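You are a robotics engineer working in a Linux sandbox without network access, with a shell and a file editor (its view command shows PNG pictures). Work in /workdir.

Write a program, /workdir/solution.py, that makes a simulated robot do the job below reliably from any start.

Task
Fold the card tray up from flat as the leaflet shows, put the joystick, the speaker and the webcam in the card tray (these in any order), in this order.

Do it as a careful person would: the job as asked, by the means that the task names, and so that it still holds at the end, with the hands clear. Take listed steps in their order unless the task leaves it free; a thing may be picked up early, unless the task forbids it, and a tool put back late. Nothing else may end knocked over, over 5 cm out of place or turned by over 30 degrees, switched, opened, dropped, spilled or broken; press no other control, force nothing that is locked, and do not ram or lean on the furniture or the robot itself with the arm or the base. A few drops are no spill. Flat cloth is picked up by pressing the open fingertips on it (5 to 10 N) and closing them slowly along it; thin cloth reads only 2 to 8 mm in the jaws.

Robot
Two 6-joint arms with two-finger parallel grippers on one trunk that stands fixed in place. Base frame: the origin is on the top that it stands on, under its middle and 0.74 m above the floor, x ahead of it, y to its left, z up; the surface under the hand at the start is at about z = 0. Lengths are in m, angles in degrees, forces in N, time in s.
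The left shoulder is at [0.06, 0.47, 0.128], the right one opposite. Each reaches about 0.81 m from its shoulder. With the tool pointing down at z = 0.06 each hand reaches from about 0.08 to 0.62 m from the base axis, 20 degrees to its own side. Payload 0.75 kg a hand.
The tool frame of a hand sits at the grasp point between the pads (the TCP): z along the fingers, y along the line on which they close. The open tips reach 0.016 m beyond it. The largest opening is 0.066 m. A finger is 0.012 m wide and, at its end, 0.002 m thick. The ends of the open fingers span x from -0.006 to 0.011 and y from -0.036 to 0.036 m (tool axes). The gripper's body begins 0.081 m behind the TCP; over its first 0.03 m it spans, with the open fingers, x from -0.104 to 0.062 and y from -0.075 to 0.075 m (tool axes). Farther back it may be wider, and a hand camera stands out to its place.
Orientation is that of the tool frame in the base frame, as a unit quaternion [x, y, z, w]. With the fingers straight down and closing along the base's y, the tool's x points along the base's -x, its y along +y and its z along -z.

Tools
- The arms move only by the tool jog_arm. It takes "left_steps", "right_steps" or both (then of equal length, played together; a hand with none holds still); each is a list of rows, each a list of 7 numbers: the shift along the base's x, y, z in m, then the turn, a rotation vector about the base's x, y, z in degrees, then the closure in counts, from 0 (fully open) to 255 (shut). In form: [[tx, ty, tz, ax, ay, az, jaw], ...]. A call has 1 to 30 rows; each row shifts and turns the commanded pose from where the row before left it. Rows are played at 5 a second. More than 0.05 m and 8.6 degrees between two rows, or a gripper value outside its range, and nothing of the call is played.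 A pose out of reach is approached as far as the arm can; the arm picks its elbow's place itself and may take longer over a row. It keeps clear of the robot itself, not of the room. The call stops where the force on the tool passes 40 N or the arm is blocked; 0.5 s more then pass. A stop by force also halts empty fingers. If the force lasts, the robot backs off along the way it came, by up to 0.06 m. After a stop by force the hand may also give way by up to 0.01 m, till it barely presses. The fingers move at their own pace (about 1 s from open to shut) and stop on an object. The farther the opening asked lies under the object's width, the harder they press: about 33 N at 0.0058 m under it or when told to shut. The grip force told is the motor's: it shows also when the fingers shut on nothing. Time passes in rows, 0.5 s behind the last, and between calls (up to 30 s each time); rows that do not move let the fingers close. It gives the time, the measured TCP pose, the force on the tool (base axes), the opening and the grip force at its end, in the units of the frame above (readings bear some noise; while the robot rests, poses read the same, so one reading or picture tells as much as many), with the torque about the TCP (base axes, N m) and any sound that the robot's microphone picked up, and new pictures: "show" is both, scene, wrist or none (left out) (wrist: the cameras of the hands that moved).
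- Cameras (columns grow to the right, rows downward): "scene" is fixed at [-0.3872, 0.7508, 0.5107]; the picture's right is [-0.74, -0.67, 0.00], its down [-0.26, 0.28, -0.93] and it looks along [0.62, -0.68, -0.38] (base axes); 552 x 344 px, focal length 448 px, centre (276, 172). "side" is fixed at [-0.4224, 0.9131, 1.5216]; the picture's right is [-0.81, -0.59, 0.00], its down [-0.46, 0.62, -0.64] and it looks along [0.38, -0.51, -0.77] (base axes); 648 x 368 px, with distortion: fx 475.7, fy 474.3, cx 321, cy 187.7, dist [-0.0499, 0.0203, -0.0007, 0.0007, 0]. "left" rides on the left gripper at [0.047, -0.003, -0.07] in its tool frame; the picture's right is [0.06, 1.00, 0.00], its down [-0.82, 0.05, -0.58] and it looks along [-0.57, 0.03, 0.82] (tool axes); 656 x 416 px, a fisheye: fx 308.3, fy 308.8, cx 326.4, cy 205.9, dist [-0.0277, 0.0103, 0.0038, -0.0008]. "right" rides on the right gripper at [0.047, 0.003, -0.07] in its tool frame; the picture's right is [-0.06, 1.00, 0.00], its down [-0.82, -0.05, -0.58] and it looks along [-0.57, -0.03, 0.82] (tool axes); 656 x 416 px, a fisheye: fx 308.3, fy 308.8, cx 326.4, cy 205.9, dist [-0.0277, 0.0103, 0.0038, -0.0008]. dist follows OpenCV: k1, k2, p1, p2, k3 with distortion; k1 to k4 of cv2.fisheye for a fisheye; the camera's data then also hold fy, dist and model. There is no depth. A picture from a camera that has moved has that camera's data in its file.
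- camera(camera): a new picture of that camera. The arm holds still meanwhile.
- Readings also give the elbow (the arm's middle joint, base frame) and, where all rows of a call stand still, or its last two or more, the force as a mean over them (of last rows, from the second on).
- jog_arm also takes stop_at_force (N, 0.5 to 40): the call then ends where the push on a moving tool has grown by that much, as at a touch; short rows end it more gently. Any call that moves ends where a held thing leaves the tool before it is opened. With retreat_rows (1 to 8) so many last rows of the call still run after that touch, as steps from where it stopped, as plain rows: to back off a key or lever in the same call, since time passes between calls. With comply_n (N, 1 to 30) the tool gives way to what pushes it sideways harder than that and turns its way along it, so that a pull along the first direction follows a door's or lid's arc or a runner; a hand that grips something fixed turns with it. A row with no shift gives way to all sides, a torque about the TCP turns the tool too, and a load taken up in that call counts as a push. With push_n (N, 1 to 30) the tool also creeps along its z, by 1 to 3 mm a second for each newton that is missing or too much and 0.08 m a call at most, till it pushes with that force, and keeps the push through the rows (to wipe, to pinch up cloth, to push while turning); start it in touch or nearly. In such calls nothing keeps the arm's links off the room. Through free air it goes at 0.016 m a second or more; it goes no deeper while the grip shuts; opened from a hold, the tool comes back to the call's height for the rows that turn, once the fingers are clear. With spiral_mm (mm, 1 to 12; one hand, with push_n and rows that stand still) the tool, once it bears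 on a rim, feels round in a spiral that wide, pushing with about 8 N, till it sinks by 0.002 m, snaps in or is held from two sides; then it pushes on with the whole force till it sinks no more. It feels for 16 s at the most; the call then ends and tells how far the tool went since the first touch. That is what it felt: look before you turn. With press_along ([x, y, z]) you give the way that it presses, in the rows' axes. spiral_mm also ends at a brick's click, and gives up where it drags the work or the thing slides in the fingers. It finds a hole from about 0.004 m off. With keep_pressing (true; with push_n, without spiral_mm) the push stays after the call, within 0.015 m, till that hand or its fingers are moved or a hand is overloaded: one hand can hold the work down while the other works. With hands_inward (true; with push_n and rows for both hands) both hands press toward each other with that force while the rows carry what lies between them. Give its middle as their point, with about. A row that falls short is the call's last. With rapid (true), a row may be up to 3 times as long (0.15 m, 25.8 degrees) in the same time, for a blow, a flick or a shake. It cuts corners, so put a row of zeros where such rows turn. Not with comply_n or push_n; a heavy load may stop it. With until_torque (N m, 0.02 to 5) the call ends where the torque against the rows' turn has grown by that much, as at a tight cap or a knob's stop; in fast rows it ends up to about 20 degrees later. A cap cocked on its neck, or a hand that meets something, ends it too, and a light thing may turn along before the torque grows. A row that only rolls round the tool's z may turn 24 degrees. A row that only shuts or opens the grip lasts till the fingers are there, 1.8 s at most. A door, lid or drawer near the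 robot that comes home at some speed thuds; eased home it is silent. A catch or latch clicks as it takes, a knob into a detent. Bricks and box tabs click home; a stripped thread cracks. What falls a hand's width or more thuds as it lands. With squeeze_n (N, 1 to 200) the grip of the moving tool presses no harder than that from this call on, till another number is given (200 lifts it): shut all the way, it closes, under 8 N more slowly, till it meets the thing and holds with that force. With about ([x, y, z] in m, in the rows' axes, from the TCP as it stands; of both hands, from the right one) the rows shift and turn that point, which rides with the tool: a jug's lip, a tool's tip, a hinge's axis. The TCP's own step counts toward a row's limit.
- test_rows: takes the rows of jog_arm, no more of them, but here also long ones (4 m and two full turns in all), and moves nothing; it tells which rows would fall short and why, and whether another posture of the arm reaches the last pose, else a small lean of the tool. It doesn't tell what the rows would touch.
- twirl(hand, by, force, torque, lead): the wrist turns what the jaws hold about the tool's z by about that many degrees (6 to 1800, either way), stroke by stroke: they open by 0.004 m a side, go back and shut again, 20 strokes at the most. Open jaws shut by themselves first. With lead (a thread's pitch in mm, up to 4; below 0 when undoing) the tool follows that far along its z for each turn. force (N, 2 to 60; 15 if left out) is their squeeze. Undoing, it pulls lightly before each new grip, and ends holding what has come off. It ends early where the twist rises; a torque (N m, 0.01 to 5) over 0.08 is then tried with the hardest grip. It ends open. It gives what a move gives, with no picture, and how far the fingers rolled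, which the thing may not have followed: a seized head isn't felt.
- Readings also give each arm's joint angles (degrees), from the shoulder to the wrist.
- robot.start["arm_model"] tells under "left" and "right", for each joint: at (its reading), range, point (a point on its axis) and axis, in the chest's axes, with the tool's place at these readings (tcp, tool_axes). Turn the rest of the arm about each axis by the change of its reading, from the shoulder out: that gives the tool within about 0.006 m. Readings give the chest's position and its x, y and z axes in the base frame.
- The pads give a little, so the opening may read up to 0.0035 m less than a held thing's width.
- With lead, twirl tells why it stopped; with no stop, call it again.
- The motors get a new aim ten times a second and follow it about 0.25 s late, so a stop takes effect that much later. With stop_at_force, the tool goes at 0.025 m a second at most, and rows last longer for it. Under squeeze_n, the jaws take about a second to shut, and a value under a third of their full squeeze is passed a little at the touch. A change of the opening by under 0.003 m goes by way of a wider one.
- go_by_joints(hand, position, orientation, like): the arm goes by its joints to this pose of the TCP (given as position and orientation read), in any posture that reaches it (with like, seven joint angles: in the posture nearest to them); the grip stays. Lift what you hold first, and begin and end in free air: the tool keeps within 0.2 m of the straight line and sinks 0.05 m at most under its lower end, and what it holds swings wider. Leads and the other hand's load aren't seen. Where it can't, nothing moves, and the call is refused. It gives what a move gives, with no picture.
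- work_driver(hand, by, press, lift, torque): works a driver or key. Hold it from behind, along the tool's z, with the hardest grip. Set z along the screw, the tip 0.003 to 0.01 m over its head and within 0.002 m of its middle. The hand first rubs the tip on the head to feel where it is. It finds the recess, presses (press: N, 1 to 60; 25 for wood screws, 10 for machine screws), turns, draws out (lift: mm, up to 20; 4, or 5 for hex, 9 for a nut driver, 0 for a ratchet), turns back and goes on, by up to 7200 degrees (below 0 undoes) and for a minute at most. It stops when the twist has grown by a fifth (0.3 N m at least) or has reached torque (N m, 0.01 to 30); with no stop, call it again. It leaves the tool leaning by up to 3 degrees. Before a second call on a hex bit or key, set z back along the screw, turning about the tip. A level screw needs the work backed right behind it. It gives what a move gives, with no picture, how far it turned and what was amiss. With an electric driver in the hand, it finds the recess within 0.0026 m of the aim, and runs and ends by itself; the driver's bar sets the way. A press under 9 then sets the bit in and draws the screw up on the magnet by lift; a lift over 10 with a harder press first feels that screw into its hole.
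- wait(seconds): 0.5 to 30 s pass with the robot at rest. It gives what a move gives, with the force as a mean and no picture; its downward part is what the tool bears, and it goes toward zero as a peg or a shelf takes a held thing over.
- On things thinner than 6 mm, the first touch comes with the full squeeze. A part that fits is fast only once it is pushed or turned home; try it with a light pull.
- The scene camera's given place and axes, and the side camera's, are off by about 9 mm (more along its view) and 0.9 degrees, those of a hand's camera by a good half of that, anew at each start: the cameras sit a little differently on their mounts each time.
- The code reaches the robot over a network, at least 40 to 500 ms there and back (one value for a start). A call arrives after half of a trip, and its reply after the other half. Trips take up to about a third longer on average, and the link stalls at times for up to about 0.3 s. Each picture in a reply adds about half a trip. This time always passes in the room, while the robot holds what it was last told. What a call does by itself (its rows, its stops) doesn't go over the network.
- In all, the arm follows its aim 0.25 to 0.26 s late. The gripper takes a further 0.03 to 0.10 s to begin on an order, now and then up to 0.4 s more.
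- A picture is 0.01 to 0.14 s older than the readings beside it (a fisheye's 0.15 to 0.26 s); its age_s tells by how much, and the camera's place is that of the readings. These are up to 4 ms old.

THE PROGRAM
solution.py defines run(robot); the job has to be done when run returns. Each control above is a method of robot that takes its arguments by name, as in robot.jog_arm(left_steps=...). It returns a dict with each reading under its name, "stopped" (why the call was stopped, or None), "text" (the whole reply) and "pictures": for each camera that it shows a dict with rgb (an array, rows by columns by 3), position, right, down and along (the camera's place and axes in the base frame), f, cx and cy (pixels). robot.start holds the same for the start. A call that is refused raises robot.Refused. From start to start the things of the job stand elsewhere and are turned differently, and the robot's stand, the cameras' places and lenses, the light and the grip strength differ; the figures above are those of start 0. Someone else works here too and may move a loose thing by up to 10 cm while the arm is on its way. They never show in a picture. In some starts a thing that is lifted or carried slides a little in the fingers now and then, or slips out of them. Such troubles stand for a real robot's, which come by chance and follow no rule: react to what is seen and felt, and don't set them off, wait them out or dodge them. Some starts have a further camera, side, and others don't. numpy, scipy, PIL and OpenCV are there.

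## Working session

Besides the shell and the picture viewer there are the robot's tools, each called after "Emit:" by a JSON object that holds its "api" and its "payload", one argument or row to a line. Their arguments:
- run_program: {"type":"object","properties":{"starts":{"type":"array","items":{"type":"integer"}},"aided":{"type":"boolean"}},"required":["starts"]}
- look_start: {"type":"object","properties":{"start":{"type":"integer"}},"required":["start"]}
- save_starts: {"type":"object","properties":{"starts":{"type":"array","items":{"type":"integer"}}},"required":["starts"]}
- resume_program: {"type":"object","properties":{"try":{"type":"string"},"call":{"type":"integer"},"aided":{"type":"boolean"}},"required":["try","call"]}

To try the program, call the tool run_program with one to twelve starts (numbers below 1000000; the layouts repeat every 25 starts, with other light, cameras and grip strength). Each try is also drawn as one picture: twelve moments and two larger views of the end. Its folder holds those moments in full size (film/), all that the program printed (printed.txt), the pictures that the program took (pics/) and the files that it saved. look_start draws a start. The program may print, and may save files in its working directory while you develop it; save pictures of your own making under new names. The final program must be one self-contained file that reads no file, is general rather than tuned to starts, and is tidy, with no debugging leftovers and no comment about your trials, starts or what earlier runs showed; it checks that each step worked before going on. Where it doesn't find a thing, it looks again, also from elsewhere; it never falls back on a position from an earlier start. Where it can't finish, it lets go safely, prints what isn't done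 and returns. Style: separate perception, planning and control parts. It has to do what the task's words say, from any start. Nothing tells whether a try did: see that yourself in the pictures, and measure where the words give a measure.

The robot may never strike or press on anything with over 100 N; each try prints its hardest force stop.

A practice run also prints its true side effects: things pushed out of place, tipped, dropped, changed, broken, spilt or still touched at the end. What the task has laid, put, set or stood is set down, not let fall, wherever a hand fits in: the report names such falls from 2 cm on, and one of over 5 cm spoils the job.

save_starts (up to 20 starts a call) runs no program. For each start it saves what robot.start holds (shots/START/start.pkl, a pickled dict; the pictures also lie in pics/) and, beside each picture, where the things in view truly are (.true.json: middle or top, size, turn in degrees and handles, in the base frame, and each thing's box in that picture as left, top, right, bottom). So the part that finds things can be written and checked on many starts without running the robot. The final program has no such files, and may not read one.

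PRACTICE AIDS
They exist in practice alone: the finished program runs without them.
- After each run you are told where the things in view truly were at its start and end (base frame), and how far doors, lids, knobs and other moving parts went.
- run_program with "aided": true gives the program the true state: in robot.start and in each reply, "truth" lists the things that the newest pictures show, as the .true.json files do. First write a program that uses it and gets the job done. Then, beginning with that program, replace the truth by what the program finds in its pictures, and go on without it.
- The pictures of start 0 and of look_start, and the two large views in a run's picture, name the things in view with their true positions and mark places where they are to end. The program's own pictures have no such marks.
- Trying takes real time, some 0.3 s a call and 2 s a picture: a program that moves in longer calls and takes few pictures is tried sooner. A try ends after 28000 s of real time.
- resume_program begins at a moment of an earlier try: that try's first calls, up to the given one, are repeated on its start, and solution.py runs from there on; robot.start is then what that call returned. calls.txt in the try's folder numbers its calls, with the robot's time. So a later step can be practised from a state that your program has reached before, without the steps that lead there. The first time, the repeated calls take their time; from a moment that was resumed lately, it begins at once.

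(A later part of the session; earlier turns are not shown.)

Emit:
{"api": "run_program", "payload": {
  "starts": [110,113,122,124,106,102],
  "aided": true
}}

```text
start 110: the program ran to its end; ended at 161 s after 75 calls; force stops 1, the hardest at 40 N; side effects: none; picture: runs/054_start110/film.png
truly, at the start (base frame, m): card tray middle [0.143, 0.034, 0.001], turned -90.0 degrees; joystick middle [0.042, -0.25, 0.02], turned -110.0 degrees; card tray inside top [0.147, 0.034, 0.002], turned -90.0 degrees; speaker middle [0.102, -0.273, 0.014], turned -110.0 degrees; webcam middle [0.166, -0.296, 0.018], turned -110.0 degrees; purple plug middle [0.536, 0.501, 0.007], turned 90.0 degrees; purple plug middle [0.536, 0.559, 0.007], turned 90.0 degrees; yellow plug middle [0.538, 0.617, 0.007], turned 90.0 degrees; yellow plug middle [0.538, 0.675, 0.007], turned 90.0 degrees; purple lead middle [0.648, 0.53, 0.003]; kit parts tray middle [0.098, -0.271, 0.006], turned -110.0 degrees; white plug middle [0.536, 0.733, 0.007], turned 90.0 degrees; yellow lead middle [0.648, 0.646, 0.003]; wiring chart middle [0.286, 0.82, 0.133], turned 90.0 degrees; folding leaflet middle [0.376, 0.095, 0.133], turned -80.0 degrees; card tray right inner wall middle [0.142, -0.137, 0.001], turned to 0.0 degrees (shut 90.0, open 0.0)
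truly, at the end (base frame, m): card tray middle [0.142, 0.178, 0.001], turned -84.0 degrees; joystick middle [0.042, -0.25, 0.02], turned -110.0 degrees; card tray inside top [0.146, 0.178, 0.002], turned -84.0 degrees; speaker middle [0.102, -0.273, 0.014], turned -110.0 degrees; webcam middle [0.166, -0.296, 0.018], turned -110.0 degrees; card tray left outer wall middle [0.129, 0.297, 0.001], turned to 0.2 degrees (shut 90.0, open 0.0); kit parts tray middle [0.098, -0.271, 0.006], turned -110.0 degrees; card tray left wall top middle [0.126, 0.322, 0.001], turned to 0.0 degrees (shut 90.0, open 0.0); card tray left back ear middle [0.216, 0.309, 0.001], turned to 0.2 degrees (shut 90.0, open 0.0); card tray back wall middle [0.231, 0.187, 0.001], turned to 0.3 degrees (shut 90.0, open 0.0); card tray left inner wall middle [0.124, 0.348, 0.001], turned to 0.0 degrees (shut 90.0, open 0.0); card tray left front ear middle [0.041, 0.29, 0.001], turned to 0.3 degrees (shut 90.0, open 0.0); card tray front wall middle [0.053, 0.168, 0.001], turned to 0.5 degrees (shut 90.0, open 0.0); card tray right outer wall middle [0.154, 0.059, 0.001], turned to 0.1 degrees (shut 90.0, open 0.0); card tray right back ear middle [0.242, 0.065, 0.001], turned to 0.2 degrees (shut 90.0, open 0.0); folding leaflet middle [0.377, 0.095, 0.133], turned -80.0 degrees
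truly, parts that move: card tray right inner wall turns from 90 (shut) to 0 (open) degrees: 0 at the start, -0.1 to 0 on the way, -0.1 at the end; card tray left inner wall turns from 90 (shut) to 0 (open) degrees: 0 at the start, 0 to 0 on the way, 0 at the end; card tray left wall top turns from 90 (shut) to 0 (open) degrees: 0 at the start, 0 to 0.1 on the way, 0 at the end; card tray left outer wall turns from 90 (shut) to 0 (open) degrees: 0 at the start, 0 to 0.4 on the way, 0.2 at the end; card tray left back ear turns from 90 (shut) to 0 (open) degrees: 0 at the start, 0 to 0.2 on the way, 0.2 at the end; card tray left front ear turns from 90 (shut) to 0 (open) degrees: 0 at the start, 0 to 0.3 on the way, 0.3 at the end; card tray right wall top turns from 90 (shut) to 0 (open) degrees: 0 at the start, -0.2 to 0 on the way, -0.1 at the end; card tray right outer wall turns from 90 (shut) to 0 (open) degrees: 0 at the start, 0 to 0.3 on the way, 0.1 at the end

start 113: the program ran to its end; ended at 295 s after 140 calls; force stops 0; side effects: none; picture: runs/054_start113/film.png
truly, at the start (base frame, m): card tray middle [0.154, 0.087, 0.001], turned -89.0 degrees; joystick middle [0.205, -0.248, 0.02], turned -83.0 degrees; card tray inside top [0.158, 0.087, 0.002], turned -89.0 degrees; speaker middle [0.269, -0.239, 0.014], turned -83.0 degrees; webcam middle [0.336, -0.231, 0.018], turned -83.0 degrees; folding leaflet middle [0.377, 0.101, 0.133], turned -88.0 degrees; card tray right back ear middle [0.244, -0.034, 0.001], turned to 0.0 degrees (shut 90.0, open 0.0); card tray back wall middle [0.244, 0.088, 0.001], turned to 0.0 degrees (shut 90.0, open 0.0); card tray right outer wall middle [0.156, -0.032, 0.001], turned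 to 0.0 degrees (shut 90.0, open 0.0); card tray right wall top middle [0.156, -0.058, 0.001], turned to 0.0 degrees (shut 90.0, open 0.0); card tray right inner wall middle [0.156, -0.084, 0.001], turned to 0.0 degrees (shut 90.0, open 0.0); card tray left back ear middle [0.24, 0.211, 0.001], turned to 0.0 degrees (shut 90.0, open 0.0); card tray right front ear middle [0.068, -0.037, 0.001], turned to 0.0 degrees (shut 90.0, open 0.0); card tray front wall middle [0.064, 0.086, 0.001], turned to 0.0 degrees (shut 90.0, open 0.0); card tray left outer wall middle [0.152, 0.206, 0.001], turned to 0.0 degrees (shut 90.0, open 0.0); kit parts tray middle [0.265, -0.24, 0.006], turned -83.0 degrees
truly, at the end (base frame, m): card tray middle [0.139, 0.159, 0.001], turned -92.0 degrees; joystick middle [0.205, -0.248, 0.02], turned -83.0 degrees; card tray inside top [0.143, 0.159, 0.002], turned -92.0 degrees; speaker middle [0.269, -0.239, 0.014], turned -83.0 degrees; webcam middle [0.336, -0.231, 0.018], turned -83.0 degrees; card tray right inner wall middle [0.133, -0.011, 0.001], turned to -0.1 degrees (shut 90.0, open 0.0); card tray left inner wall middle [0.145, 0.33, 0.001], turned to -0.1 degrees (shut 90.0, open 0.0); card tray right wall top middle [0.134, 0.014, 0.001], turned to -0.1 degrees (shut 90.0, open 0.0); card tray left wall top middle [0.144, 0.305, 0.001], turned to -0.1 degrees (shut 90.0, open 0.0); card tray right outer wall middle [0.135, 0.04, 0.001], turned to 0.2 degrees (shut 90.0, open 0.0); card tray left outer wall middle [0.143, 0.279, 0.001], turned to 0.1 degrees (shut 90.0, open 0.0); card tray right back ear middle [0.221, 0.034, 0.009], turned to 0.3 degrees (shut 90.0, open 0.0); card tray left back ear middle [0.23, 0.279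, 0.009], turned to -0.0 degrees (shut 90.0, open 0.0); card tray left front ear middle [0.055, 0.285, 0.001], turned to 0.2 degrees (shut 90.0, open 0.0); card tray right front ear middle [0.047, 0.04, 0.001], turned to 0.4 degrees (shut 90.0, open 0.0); card tray back wall middle [0.227, 0.156, 0.01], turned to 21.7 degrees (shut 90.0, open 0.0)
truly, parts that move: card tray right back ear turns from 90 (shut) to 0 (open) degrees: 0 at the start, 0 to 0.3 on the way, 0.3 at the end; card tray back wall turns from 90 (shut) to 0 (open) degrees: 0 at the start, 0 to 47.8 on the way, 21.7 at the end; card tray right outer wall turns from 90 (shut) to 0 (open) degrees: 0 at the start, 0 to 0.5 on the way, 0.2 at the end; card tray right wall top turns from 90 (shut) to 0 (open) degrees: 0 at the start, -0.2 to 0 on the way, -0.1 at the end; card tray right inner wall turns from 90 (shut) to 0 (open) degrees: 0 at the start, -0.1 to 0 on the way, -0.1 at the end; card tray left back ear turns from 90 (shut) to 0 (open) degrees: 0 at the start, -0.1 to 0.2 on the way, -0 at the end; card tray right front ear turns from 90 (shut) to 0 (open) degrees: 0 at the start, 0 to 0.5 on the way, 0.4 at the end; card tray front wall turns from 90 (shut) to 0 (open) degrees: 0 at the start, 0 to 6 on the way, 0.4 at the end

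start 122: the program ran to its end; ended at 281 s after 128 calls; force stops 0; side effects: none; picture: runs/054_start122/film.png
truly, at the start (base frame, m): card tray middle [0.149, 0.066, 0.001], turned -90.0 degrees; joystick middle [0.215, -0.236, 0.02], turned -115.0 degrees; card tray inside top [0.153, 0.066, 0.002], turned -90.0 degrees; speaker middle [0.273, -0.263, 0.014], turned -115.0 degrees; webcam middle [0.335, -0.291, 0.018], turned -115.0 degrees; folding leaflet middle [0.367, 0.124, 0.133], turned -88.0 degrees; card tray back wall middle [0.238, 0.066, 0.001], turned to 0.0 degrees (shut 90.0, open 0.0); card tray right back ear middle [0.236, -0.057, 0.001], turned to 0.0 degrees (shut 90.0, open 0.0); card tray right outer wall middle [0.148, -0.053, 0.001], turned to 0.0 degrees (shut 90.0, open 0.0); card tray right wall top middle [0.148, -0.079, 0.001], turned to 0.0 degrees (shut 90.0, open 0.0); kit parts tray middle [0.27, -0.261, 0.006], turned -115.0 degrees; card tray right inner wall middle [0.148, -0.105, 0.001], turned to 0.0 degrees (shut 90.0, open 0.0); card tray left back ear middle [0.237, 0.188, 0.001], turned to 0.0 degrees (shut 90.0, open 0.0); card tray left outer wall middle [0.149, 0.186, 0.001], turned to 0.0 degrees (shut 90.0, open 0.0); card tray front wall middle [0.059, 0.066, 0.001], turned to 0.0 degrees (shut 90.0, open 0.0); card tray left wall top middle [0.149, 0.211, 0.001], turned to 0.0 degrees (shut 90.0, open 0.0)
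truly, at the end (base frame, m): card tray middle [0.133, 0.17, 0.001], turned -94.0 degrees; joystick middle [0.215, -0.236, 0.02], turned -115.0 degrees; card tray inside top [0.137, 0.169, 0.002], turned -94.0 degrees; speaker middle [0.273, -0.263, 0.014], turned -115.0 degrees; webcam middle [0.335, -0.291, 0.018], turned -115.0 degrees; card tray left inner wall middle [0.143, 0.34, 0.001], turned to -0.0 degrees (shut 90.0, open 0.0); card tray right inner wall middle [0.122, -0.001, 0.001], turned to -0.1 degrees (shut 90.0, open 0.0); card tray left wall top middle [0.142, 0.315, 0.001], turned to -0.1 degrees (shut 90.0, open 0.0); card tray right wall top middle [0.124, 0.025, 0.001], turned to -0.1 degrees (shut 90.0, open 0.0); card tray left outer wall middle [0.14, 0.289, 0.001], turned to 0.2 degrees (shut 90.0, open 0.0); card tray right outer wall middle [0.125, 0.05, 0.001], turned to 0.2 degrees (shut 90.0, open 0.0); card tray right back ear middle [0.211, 0.042, 0.01], turned to 0.2 degrees (shut 90.0, open 0.0); card tray left back ear middle [0.226, 0.287, 0.01], turned to -0.0 degrees (shut 90.0, open 0.0); card tray left front ear middle [0.052, 0.297, 0.001], turned to 0.3 degrees (shut 90.0, open 0.0); card tray right front ear middle [0.037, 0.053, 0.001], turned to 0.2 degrees (shut 90.0, open 0.0); card tray back wall middle [0.22, 0.164, 0.01], turned to 23.2 degrees (shut 90.0, open 0.0)
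truly, parts that move: card tray back wall turns from 90 (shut) to 0 (open) degrees: 0 at the start, 0 to 48.8 on the way, 23.2 at the end; card tray right back ear turns from 90 (shut) to 0 (open) degrees: 0 at the start, 0 to 0.4 on the way, 0.2 at the end; card tray right outer wall turns from 90 (shut) to 0 (open) degrees: 0 at the start, 0 to 0.3 on the way, 0.2 at the end; card tray right wall top turns from 90 (shut) to 0 (open) degrees: 0 at the start, -0.2 to 0 on the way, -0.1 at the end; card tray right inner wall turns from 90 (shut) to 0 (open) degrees: 0 at the start, -0.1 to 0 on the way, -0.1 at the end; card tray left back ear turns from 90 (shut) to 0 (open) degrees: 0 at the start, 0 to 0.3 on the way, -0 at the end; card tray left outer wall turns from 90 (shut) to 0 (open) degrees: 0 at the start, 0 to 0.4 on the way, 0.2 at the end; card tray front wall turns from 90 (shut) to 0 (open) degrees: 0 at the start, 0 to 6.3 on the way, 0.6 at the end

start 124: the program ran to its end; ended at 297 s after 135 calls; force stops 0; side effects: none; picture: runs/054_start124/film.png
truly, at the start (base frame, m): card tray middle [0.13, 0.078, 0.001], turned -88.0 degrees; joystick middle [0.274, -0.229, 0.02], turned 109.0 degrees; card tray inside top [0.134, 0.078, 0.002], turned -88.0 degrees; speaker middle [0.213, -0.249, 0.014], turned 109.0 degrees; webcam middle [0.149, -0.271, 0.018], turned 109.0 degrees; card tray right back ear middle [0.222, -0.041, 0.001], turned to 0.0 degrees (shut 90.0, open 0.0); folding leaflet middle [0.365, 0.158, 0.133], turned -84.0 degrees; card tray back wall middle [0.22, 0.081, 0.001], turned to 0.0 degrees (shut 90.0, open 0.0); card tray right outer wall middle [0.134, -0.041, 0.001], turned to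 0.0 degrees (shut 90.0, open 0.0); card tray right wall top middle [0.135, -0.067, 0.001], turned to 0.0 degrees (shut 90.0, open 0.0); card tray right inner wall middle [0.136, -0.092, 0.001], turned to 0.0 degrees (shut 90.0, open 0.0); card tray left back ear middle [0.214, 0.203, 0.001], turned to 0.0 degrees (shut 90.0, open 0.0); card tray right front ear middle [0.046, -0.047, 0.001], turned to 0.0 degrees (shut 90.0, open 0.0); kit parts tray middle [0.217, -0.248, 0.006], turned 109.0 degrees; card tray front wall middle [0.041, 0.075, 0.001], turned to 0.0 degrees (shut 90.0, open 0.0); card tray left outer wall middle [0.126, 0.198, 0.001], turned to 0.0 degrees (shut 90.0, open 0.0)
truly, at the end (base frame, m): card tray middle [0.129, 0.16, 0.001], turned -91.0 degrees; joystick middle [0.274, -0.229, 0.02], turned 109.0 degrees; card tray inside top [0.133, 0.16, 0.002], turned -91.0 degrees; speaker middle [0.213, -0.249, 0.014], turned 109.0 degrees; webcam middle [0.149, -0.271, 0.018], turned 109.0 degrees; card tray right inner wall middle [0.127, -0.011, 0.001], turned to -0.1 degrees (shut 90.0, open 0.0); card tray left inner wall middle [0.132, 0.331, 0.001], turned to -0.0 degrees (shut 90.0, open 0.0); card tray right wall top middle [0.128, 0.015, 0.001], turned to -0.1 degrees (shut 90.0, open 0.0); card tray left wall top middle [0.131, 0.305, 0.001], turned to -0.1 degrees (shut 90.0, open 0.0); card tray left outer wall middle [0.131, 0.28, 0.001], turned to 0.1 degrees (shut 90.0, open 0.0); card tray right outer wall middle [0.128, 0.041, 0.001], turned to 0.3 degrees (shut 90.0, open 0.0); card tray right back ear middle [0.214, 0.037, 0.01], turned to 0.2 degrees (shut 90.0, open 0.0); card tray left front ear middle [0.043, 0.284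, 0.001], turned to 0.2 degrees (shut 90.0, open 0.0); card tray left back ear middle [0.217, 0.281, 0.009], turned to -0.0 degrees (shut 90.0, open 0.0); card tray right front ear middle [0.04, 0.039, 0.001], turned to 0.3 degrees (shut 90.0, open 0.0); card tray back wall middle [0.217, 0.159, 0.01], turned to 22.3 degrees (shut 90.0, open 0.0)
truly, parts that move: card tray right back ear turns from 90 (shut) to 0 (open) degrees: 0 at the start, 0 to 0.3 on the way, 0.2 at the end; card tray back wall turns from 90 (shut) to 0 (open) degrees: 0 at the start, 0 to 49 on the way, 22.3 at the end; card tray right outer wall turns from 90 (shut) to 0 (open) degrees: 0 at the start, 0 to 0.3 on the way, 0.3 at the end; card tray right wall top turns from 90 (shut) to 0 (open) degrees: 0 at the start, -0.2 to 0 on the way, -0.1 at the end; card tray right inner wall turns from 90 (shut) to 0 (open) degrees: 0 at the start, -0.1 to 0 on the way, -0.1 at the end; card tray left back ear turns from 90 (shut) to 0 (open) degrees: 0 at the start, 0 to 0.3 on the way, -0 at the end; card tray right front ear turns from 90 (shut) to 0 (open) degrees: 0 at the start, 0 to 0.3 on the way, 0.3 at the end; card tray front wall turns from 90 (shut) to 0 (open) degrees: 0 at the start, 0 to 6.7 on the way, 0.4 at the end

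start 106: the program ran to its end; ended at 278 s after 124 calls; force stops 0; side effects: none; picture: runs/054_start106/film.png
truly, at the start (base frame, m): card tray middle [0.133, 0.105, 0.001], turned -91.0 degrees; joystick middle [0.131, -0.198, 0.02], turned -171.0 degrees; card tray inside top [0.137, 0.105, 0.002], turned -91.0 degrees; speaker middle [0.14, -0.261, 0.014], turned -171.0 degrees; webcam middle [0.151, -0.328, 0.018], turned -171.0 degrees; purple plug middle [0.536, 0.501, 0.007], turned 90.0 degrees; purple plug middle [0.536, 0.559, 0.007], turned 90.0 degrees; yellow plug middle [0.538, 0.617, 0.007], turned 90.0 degrees; yellow plug middle [0.538, 0.675, 0.007], turned 90.0 degrees; purple lead middle [0.648, 0.53, 0.003]; white plug middle [0.536, 0.733, 0.007], turned 90.0 degrees; card tray left back ear middle [0.223, 0.226, 0.001], turned to 0.0 degrees (shut 90.0, open 0.0); kit parts tray middle [0.14, -0.257, 0.006], turned -171.0 degrees; yellow lead middle [0.648, 0.646, 0.003]; folding leaflet middle [0.414, 0.103, 0.133], turned -103.0 degrees; wiring chart middle [0.286, 0.82, 0.133], turned 90.0 degrees
truly, at the end (base frame, m): card tray middle [0.181, 0.16, 0.001], turned -98.0 degrees; joystick middle [0.131, -0.198, 0.02], turned -171.0 degrees; card tray inside top [0.184, 0.16, 0.002], turned -98.0 degrees; speaker middle [0.14, -0.261, 0.014], turned -171.0 degrees; webcam middle [0.151, -0.328, 0.018], turned -171.0 degrees; card tray right inner wall middle [0.157, -0.009, 0.001], turned to 0.0 degrees (shut 90.0, open 0.0); card tray right wall top middle [0.161, 0.016, 0.001], turned to -0.1 degrees (shut 90.0, open 0.0); card tray left inner wall middle [0.204, 0.329, 0.001], turned to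 -0.0 degrees (shut 90.0, open 0.0); card tray left wall top middle [0.2, 0.304, 0.001], turned to -0.1 degrees (shut 90.0, open 0.0); card tray right outer wall middle [0.164, 0.042, 0.001], turned to 0.1 degrees (shut 90.0, open 0.0); card tray left outer wall middle [0.197, 0.279, 0.001], turned to 0.2 degrees (shut 90.0, open 0.0); card tray right back ear middle [0.249, 0.027, 0.01], turned to 0.1 degrees (shut 90.0, open 0.0); card tray left back ear middle [0.283, 0.27, 0.01], turned to -0.2 degrees (shut 90.0, open 0.0); card tray right front ear middle [0.076, 0.051, 0.001], turned to 0.3 degrees (shut 90.0, open 0.0); card tray left front ear middle [0.11, 0.294, 0.001], turned to 0.3 degrees (shut 90.0, open 0.0); card tray back wall middle [0.267, 0.148, 0.011], turned to 23.7 degrees (shut 90.0, open 0.0)
truly, parts that move: card tray left back ear turns from 90 (shut) to 0 (open) degrees: 0 at the start, -0.2 to 0.2 on the way, -0.2 at the end; card tray left wall top turns from 90 (shut) to 0 (open) degrees: 0 at the start, -0.1 to 0 on the way, -0.1 at the end; card tray left outer wall turns from 90 (shut) to 0 (open) degrees: 0 at the start, 0 to 0.5 on the way, 0.2 at the end; card tray left inner wall turns from 90 (shut) to 0 (open) degrees: 0 at the start, 0 to 0 on the way, -0 at the end; card tray left front ear turns from 90 (shut) to 0 (open) degrees: 0 at the start, 0 to 0.3 on the way, 0.3 at the end; card tray back wall turns from 90 (shut) to 0 (open) degrees: 0 at the start, 0 to 50.5 on the way, 23.7 at the end; card tray right inner wall turns from 90 (shut) to 0 (open) degrees: 0 at the start, 0 to 0 on the way, 0 at the end; card tray front wall turns from 90 (shut) to 0 (open) degrees: 0 at the start, 0 to 6.1 on the way, 0.6 at the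 end

start 102: the program ran to its end; ended at 260 s after 120 calls; force stops 0; side effects: none; picture: runs/054_start102/film.png
truly, at the start (base frame, m): card tray middle [0.156, 0.035, 0.001], turned -83.0 degrees; joystick middle [0.078, -0.275, 0.02], turned -105.0 degrees; card tray inside top [0.16, 0.035, 0.002], turned -83.0 degrees; speaker middle [0.14, -0.291, 0.014], turned -105.0 degrees; webcam middle [0.206, -0.309, 0.018], turned -105.0 degrees; folding leaflet middle [0.402, -0.062, 0.133], turned -93.0 degrees; card tray right back ear middle [0.258, -0.076, 0.001], turned to 0.0 degrees (shut 90.0, open 0.0); card tray back wall middle [0.245, 0.045, 0.001], turned to 0.0 degrees (shut 90.0, open 0.0); card tray right outer wall middle [0.17, -0.084, 0.001], turned to 0.0 degrees (shut 90.0, open 0.0); card tray right wall top middle [0.173, -0.11, 0.001], turned to 0.0 degrees (shut 90.0, open 0.0); card tray right inner wall middle [0.176, -0.135, 0.001], turned to 0.0 degrees (shut 90.0, open 0.0); card tray left back ear middle [0.228, 0.167, 0.001], turned to 0.0 degrees (shut 90.0, open 0.0); card tray left outer wall middle [0.141, 0.153, 0.001], turned to 0.0 degrees (shut 90.0, open 0.0); card tray right front ear middle [0.083, -0.098, 0.001], turned to 0.0 degrees (shut 90.0, open 0.0); card tray front wall middle [0.067, 0.024, 0.001], turned to 0.0 degrees (shut 90.0, open 0.0); card tray left wall top middle [0.138, 0.179, 0.001], turned to 0.0 degrees (shut 90.0, open 0.0)
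truly, at the end (base frame, m): card tray middle [0.175, 0.154, 0.001], turned -93.0 degrees; joystick middle [0.078, -0.275, 0.02], turned -105.0 degrees; card tray inside top [0.179, 0.154, 0.002], turned -93.0 degrees; speaker middle [0.14, -0.291, 0.014], turned -105.0 degrees; webcam middle [0.206, -0.309, 0.018], turned -105.0 degrees; card tray right inner wall middle [0.165, -0.017, 0.001], turned to -0.1 degrees (shut 90.0, open 0.0); card tray right wall top middle [0.167, 0.009, 0.001], turned to -0.1 degrees (shut 90.0, open 0.0); card tray left inner wall middle [0.185, 0.324, 0.001], turned to -0.0 degrees (shut 90.0, open 0.0); card tray left wall top middle [0.183, 0.299, 0.001], turned to -0.0 degrees (shut 90.0, open 0.0); card tray right outer wall middle [0.168, 0.035, 0.001], turned to 0.2 degrees (shut 90.0, open 0.0); card tray left outer wall middle [0.182, 0.273, 0.001], turned to 0.1 degrees (shut 90.0, open 0.0); card tray right back ear middle [0.255, 0.027, 0.009], turned to 0.1 degrees (shut 90.0, open 0.0); card tray left back ear middle [0.268, 0.271, 0.009], turned to 0.1 degrees (shut 90.0, open 0.0); card tray left front ear middle [0.094, 0.281, 0.001], turned to 0.2 degrees (shut 90.0, open 0.0); card tray right front ear middle [0.08, 0.037, 0.001], turned to 0.2 degrees (shut 90.0, open 0.0); card tray back wall middle [0.263, 0.149, 0.009], turned to 19.9 degrees (shut 90.0, open 0.0)
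truly, parts that move: card tray right back ear turns from 90 (shut) to 0 (open) degrees: 0 at the start, 0 to 0.3 on the way, 0.1 at the end; card tray back wall turns from 90 (shut) to 0 (open) degrees: 0 at the start, 0 to 44.7 on the way, 19.9 at the end; card tray right outer wall turns from 90 (shut) to 0 (open) degrees: 0 at the start, 0 to 0.4 on the way, 0.2 at the end; card tray right wall top turns from 90 (shut) to 0 (open) degrees: 0 at the start, -0.2 to 0 on the way, -0.1 at the end; card tray right inner wall turns from 90 (shut) to 0 (open) degrees: 0 at the start, -0.1 to 0 on the way, -0.1 at the end; card tray left back ear turns from 90 (shut) to 0 (open) degrees: 0 at the start, 0 to 0.2 on the way, 0.1 at the end; card tray left outer wall turns from 90 (shut) to 0 (open) degrees: 0 at the start, 0 to 0.4 on the way, 0.1 at the end; card tray right front ear turns from 90 (shut) to 0 (open) degrees: 0 at the start, 0 to 0.3 on the way, 0.2 at the end
```

```bash
cd /workdir; grep -H '^T' runs/054*/log.txt | sed 's/runs.054_start//; s/.log.txt:T//' | sort -k2,2n -k1,1n | cut -c1-170; grep -v '^T' runs/054_start110/log.txt | cut -c1-250
```

```text
102 0 1 f5.6 e-1,0,0 r0.0 F0,1,19 w65.8 g0 | e-2,0,0 r0.0 F-2,3,19 w60.8 g9 | e-2,0,0 r-0.6 F-2,-8,17 w60.4 g8
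106 0 1 f6.0 e-1,-0,1 r0.1 F-0,8,23 w65.9 g0 | e-0,-0,1 r-0.1 F-2,-9,20 w60.7 g8 | e-0,-0,1 r-0.5 F-3,-11,18 w60.5 g8
110 0 1 f5.8 e0,-1,2 r-0.2 F-1,-2,21 w63.8 g0 | e-1,-1,2 r-0.3 F-2,1,20 w61.1 g8 | e-2,-2,2 r-0.9 F-2,-12,19 w60.5 g8
113 0 1 f6.0 e1,-0,-1 r-0.5 F1,10,18 w66.0 g0 | e0,-0,-1 r-0.6 F-0,8,18 w61.7 g7 | e0,-1,-1 r-1.2 F-2,-8,13 w61.6 g6
122 0 1 f5.5 e-1,0,1 r-0.2 F1,8,22 w65.8 g0 | e-2,1,0 r-0.2 F-1,-10,19 w59.7 g8 | e-2,1,0 r-0.9 F-1,-3,19 w59.7 g7
124 0 1 f6.3 e1,-1,-1 r-0.3 F-1,4,19 w65.8 g0 | e0,-1,-1 r-0.2 F-1,-7,18 w61.4 g9 | e-0,-1,-1 r-0.4 F-1,-11,18 w61.2 g8
102 1 1 f5.2 e-0,-1,0 r-0.1 F-1,7,20 w65.8 g0 | e-1,-1,0 r-0.0 F-1,-7,22 w63.2 g4 | e-1,-1,-0 r-0.8 F-2,-6,25 w61.4 g5
106 1 1 f5.7 e-2,-0,1 r0.2 F-1,5,22 w65.9 g0 | e-1,-0,1 r-0.1 F-0,2,28 w60.1 g8 | e-1,-0,1 r-0.7 F-3,-9,25 w59.5 g7
110 1 1 f5.9 e-3,1,2 r-0.0 F-1,7,25 w65.7 g0 | e-2,1,2 r-0.3 F-2,-8,25 w58.8 g9 | e-2,1,2 r-0.8 F-2,-9,23 w58.6 g8
113 1 1 f5.9 e3,-1,-1 r-0.3 F-0,6,20 w65.6 g0 | e1,-1,-1 r-0.5 F-2,-10,21 w63.7 g7 | e1,-1,-1 r-1.1 F-2,-7,21 w63.5 g6
122 1 1 f5.5 e0,-0,1 r-0.1 F-0,-5,19 w65.9 g0 | e-0,-1,0 r-0.2 F-2,7,27 w61.0 g7 | e-0,-1,-0 r-0.9 F-3,-4,25 w60.7 g6
124 1 trouble: right hand out of reach, approached as far as the arm can: row 4 (row 4: the arm would meet the robot's body; short by 0.004 m and 0.0 degrees)
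102 2 1 f5.9 e-2,-0,1 r-0.2 F2,-4,16 w65.8 g0 | e-7,-1,0 r0.5 F-2,-6,23 w58.6 g6 | e-6,-1,-0 r-0.4 F-5,-8,22 w55.3 g8
106 2 1 f5.8 e-0,0,2 r0.1 F3,8,21 w65.1 g0 | e-4,0,1 r0.3 F-3,-6,24 w62.2 g5 | e-3,-0,0 r-0.9 F-3,-4,25 w60.1 g8
110 2 1 f5.4 e0,1,3 r0.1 F1,4,24 w65.7 g0 | e-4,0,2 r0.3 F-3,-9,30 w61.5 g8 | e-4,-0,2 r-0.8 F-2,-9,22 w60.5 g6
113 2 trouble: right hand out of reach, approached as far as the arm can: row 4 (row 4: the arm would meet the robot's body; short by 0.009 m and 1.0 degrees)
122 2 1 f5.0 e-1,-1,1 r0.0 F2,-4,19 w65.6 g0 | e-5,-1,1 r0.3 F-3,0,26 w61.8 g5 | e-4,-1,-0 r-1.1 F-2,-3,24 w58.0 g8
124 2 1 f5.7 e0,-1,-1 r0.1 F1,-3,18 w65.8 g0 | e-3,-1,-1 r0.1 F-2,5,27 w61.6 g7 | e-3,-1,-1 r-0.9 F-3,-11,22 w59.9 g7
102 3 1 f6.5 e-1,-0,1 r0.4 F1,3,20 w65.7 g0 | e-5,-0,1 r0.4 F-2,-6,18 w59.5 g7 | e-5,-1,0 r-0.1 F-3,-4,19 w59.4 g6
106 3 1 f6.1 e-1,-1,1 r0.2 F1,0,22 w65.4 g0 | e-4,-1,1 r0.4 F-3,-10,20 w64.5 g6 | e-2,-1,1 r-0.5 F-3,-6,21 w60.1 g7
110 3 1 f6.1 e-5,0,3 r0.2 F1,4,21 w65.7 g0 | e-5,0,2 r0.1 F-1,-11,18 w56.6 g6 | e-5,0,2 r-0.6 F-1,-10,17 w56.1 g5
113 3 trouble: right hand out of reach, approached as far as the arm can: row 4 (row 4: the arm would meet the robot's body; short by 0.006 m and 1.0 degrees)
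122 3 1 f6.0 e-0,-1,1 r-0.0 F2,3,22 w65.4 g0 | e-5,-1,1 r0.2 F-3,-10,19 w60.2 g5 | e-5,-1,0 r-0.7 F-2,-3,20 w58.6 g8
124 3 1 f6.7 e-0,0,-1 r0.1 F2,9,20 w65.6 g0 | e-3,0,-1 r0.2 F-2,-7,17 w59.8 g7 | e-3,0,-1 r-0.4 F-3,-10,17 w59.7 g7
102 4 1 f5.0 e-0,0,1 r-0.0 F2,-5,19 w65.3 g0 | e-5,0,0 r0.3 F-3,-8,25 w59.8 g6 | e-5,0,-0 r-1.1 F-3,-10,25 w59.1 g8
106 4 1 f5.2 e2,1,1 r-0.1 F-0,1,21 w66.0 g0 | e-1,1,1 r0.1 F-2,-8,28 w64.0 g8 | e-1,-0,0 r-1.2 F-3,-13,25 w63.6 g7
110 4 1 f5.6 e1,-3,2 r-0.0 F-1,-10,19 w65.6 g0 | e-1,-3,2 r-0.0 F-2,-11,29 w63.8 g5 | e-1,-3,1 r-1.2 F-3,-15,27 w61.8 g9
113 4 trouble: right hand out of reach, approached as far as the arm can: row 4 (row 4: the arm would meet the robot's body; short by 0.009 m and 1.0 degrees)
122 4 1 f5.8 e1,-1,1 r0.1 F-0,8,22 w65.5 g0 | e-2,-1,1 r0.0 F-2,-12,25 w62.8 g6 | e-2,-1,0 r-0.7 F-3,-11,25 w61.2 g9
124 4 trouble: right hand out of reach, approached as far as the arm can: row 4 (row 4: the arm would meet the robot's body; short by 0.006 m and 1.0 degrees)
102 5 1 f6.1 e-1,-0,0 r0.0 F1,6,18 w65.4 g0 | e-4,-0,0 r0.3 F-3,-10,15 w59.9 g8 | e-4,-0,0 r-0.5 F-2,-8,13 w59.8 g7
106 5 1 f6.1 e1,0,1 r-0.1 F1,5,16 w65.5 g0 | e-2,0,1 r0.0 F-1,5,18 w64.1 g4 | e-2,0,1 r-0.6 F-2,-6,14 w62.1 g7
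110 5 1 f6.2 e3,0,2 r0.0 F-1,1,20 w65.8 g0 | e1,-0,2 r0.0 F-2,-11,18 w64.5 g6 | e0,-0,2 r-0.6 F-2,-12,16 w64.6 g5
113 5 1 f6.0 e-3,-1,-1 r-0.1 F2,1,12 w66.0 g0 | e-1,-0,-1 r-0.2 F-1,-12,10 w57.5 g6 | e-1,-1,-1 r-0.6 F-1,-11,9 w57.3 g6
122 5 1 f6.3 e-1,0,1 r0.0 F1,-0,18 w66.2 g0 | e-3,0,1 r0.1 F-1,4,18 w61.3 g4 | e-3,0,0 r-0.3 F-1,-3,16 w59.4 g6
124 5 1 f6.6 e-1,1,-1 r0.2 F-0,9,16 w65.9 g0 | e-1,1,-1 r-0.0 F-2,-10,12 w59.3 g8 | e-1,1,-1 r-0.2 F-2,-11,13 w59.3 g7
102 10 1 b22.5 e-1,-1,-1 r0.3 F2,10,17 w64.9 g0 | e0,-4,-1 r0.1 F-3,-5,20 w50.1 g8 | e1,-8,-2 r1.3 F3,6,12 w47.2 g6
106 10 1 b20.1 e-1,-2,-0 r0.4 F2,5,21 w65.4 g0 | e-1,-3,-0 r0.5 F6,13,12 w60.7 g10 | e1,-6,-1 r0.6 F6,8,14 w55.0 g9
113 10 1 b23.2 e-1,-1,0 r-0.1 F6,16,18 w65.0 g0 | e-1,-3,0 r-0.3 F7,18,12 w58.7 g10 | e-1,-6,-1 r1.2 F3,5,16 w55.0 g6
122 10 1 b21.7 e-1,1,-1 r0.4 F3,12,20 w64.8 g0 | e1,-3,-1 r-0.1 F5,12,14 w56.1 g10 | e2,-5,-1 r1.2 F3,8,13 w54.3 g7
124 10 1 b24.2 e-1,-2,-1 r0.6 F1,3,18 w65.3 g0 | e-1,-3,-1 r0.6 F6,18,11 w62.2 g10 | e2,-6,-2 r1.4 F4,10,13 w54.3 g7
102 11 1 b0.1 e-2,1,-2 r0.5 F3,7,19 w64.9 g0 | e-1,-2,-1 r-0.0 F6,15,18 w59.6 g10 | e-6,-6,-3 r1.6 F4,8,18 w50.2 g0
106 11 1 b25.1 e-2,0,-1 r0.5 F1,5,18 w65.5 g0 | e-3,-1,-1 r0.4 F7,20,17 w62.3 g11 | e-4,-6,-1 r1.8 F4,12,19 w61.0 g10
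113 11 1 b25.6 e2,-1,-0 r0.4 F-0,4,16 w65.4 g0 | e-0,-2,-0 r0.4 F-3,-4,26 w57.1 g10 | e0,-6,-1 r1.4 F5,12,17 w52.8 g9
122 11 1 b19.6 e-1,-2,-1 r0.5 F-0,6,16 w65.8 g0 | e-1,-3,-1 r0.3 F6,17,16 w61.4 g10 | e-1,-7,-1 r1.5 F4,11,19 w60.7 g10
124 11 1 b22.6 e0,-2,-1 r0.4 F-0,7,17 w65.3 g0 | e-0,-2,-1 r0.4 F8,22,16 w60.3 g10 | e-1,-6,-1 r1.4 F5,12,18 w59.2 g10
102 12 1 b22.8 e0,-2,-2 r0.6 F0,4,17 w66.0 g0 | e-1,-3,-1 r0.1 F9,21,18 w60.0 g10 | e-1,-7,-2 r1.1 F5,10,17 w57.7 g9
106 12 1 b29.0 e1,-1,-1 r0.6 F1,3,16 w65.8 g0 | e-2,-2,-1 r0.5 F-1,4,22 w58.0 g10 | e-2,-6,-1 r1.6 F4,9,18 w56.1 g11
113 12 1 b22.3 e-2,-0,-0 r0.3 F4,10,18 w64.0 g0 | e-1,-1,-0 r0.2 F7,19,18 w61.7 g11 | e0,-6,-1 r1.2 F4,9,17 w56.2 g10
122 12 1 b26.5 e-0,-2,-1 r0.3 F0,0,20 w65.7 g0 | e-1,-2,-1 r0.6 F4,14,20 w60.1 g10 | e-1,-6,-1 r1.4 F3,10,19 w58.2 g10
124 12 1 b29.0 e-0,-2,-1 r1.0 F1,8,18 w65.8 g0 | e-0,-3,-1 r1.0 F5,17,16 w61.5 g10 | e-1,-7,-2 r1.7 F4,10,19 w58.9 g10
102 13 0 b1.7 
106 13 1 b25.9 e-2,0,-0 r0.3 F0,2,18 w65.3 g0 | e-2,-1,-1 r0.5 F6,17,17 w61.1 g10 | e-4,-5,-1 r1.6 F7,17,24 w60.2 g10
113 13 1 b17.0 e3,-2,-0 r0.4 F-0,3,20 w64.7 g0 | e1,-2,-0 r0.6 F-4,-3,26 w57.6 g11 | e0,-7,-1 r1.9 F6,16,22 w56.2 g11
122 13 1 b26.2 e-1,-1,-1 r0.6 F3,7,18 w65.5 g0 | e-1,-2,-1 r0.7 F3,11,18 w60.4 g10 | e-2,-5,-1 r1.6 F4,13,24 w59.4 g10
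124 13 1 b17.9 e1,-1,-1 r0.5 F-0,4,18 w65.1 g0 | e0,-2,-1 r0.4 F5,16,16 w60.0 g12 | e0,-6,-2 r2.0 F6,18,22 w59.5 g10
102 14 1 b44.7 e-2,-1,-1 r0.3 F3,7,19 w65.4 g0 | e-2,-2,-1 r0.1 F5,14,18 w60.0 g9 | e4,-6,-2 r1.9 F1,-4,28 w49.3 g6
106 14 1 b50.5 e-3,-0,-0 r0.4 F1,2,16 w63.8 g0 | e-3,-2,-0 r0.4 F8,19,18 w59.5 g10 | e-1,-5,-1 r2.1 F-0,-3,28 w50.5 g9
113 14 1 b47.8 e1,-2,-0 r0.5 F-1,0,19 w65.5 g0 | e-1,-3,-0 r0.8 F-3,1,24 w58.0 g11 | e4,-6,-2 r2.1 F2,-2,29 w48.6 g6
122 14 1 b48.8 e-2,-0,-1 r0.2 F3,5,16 w65.4 g0 | e-0,-2,-1 r0.3 F7,20,17 w61.5 g10 | e5,-6,-2 r1.6 F3,-2,26 w49.2 g8
124 14 1 b49.0 e2,-2,-1 r1.0 F-0,4,17 w65.6 g0 | e-1,-3,-1 r0.6 F-2,0,25 w57.4 g10 | e3,-7,-3 r1.8 F-0,-0,27 w47.8 g4
misfit 0.32 10
    -> [142.3  30.4  -1. ] (143 34 1 y0 t0)  
25 slide [150. 180.   8.] call 9 v13
    -> [148.4 148.3   4.3] (148 151 1 y5 t0)  
38 slide [150. 180.   8.] call 12 v15
    -> [148.  173.3   6.2] (148 176 1 y7 t0)  
47 slide [150. 180.   8.] call 15 v17
    -> [148.3 176.4   6.6] (148 179 1 y7 t0)  
    -> [140.1 176.8   6.2] (140 180 1 y7 t0)  
146 slide [110. 170.  -2.] call 66 v27
  >> stopped in row 4 (left hand): the force on the tool passed its limit at 40 N (the readings
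Not done (stopped in row 4 (left hand): the force on the tool passed its limit at 40 N (the readings are from after the stop); the commanded pose is now the measured one); the tray is not folded and packed.
```

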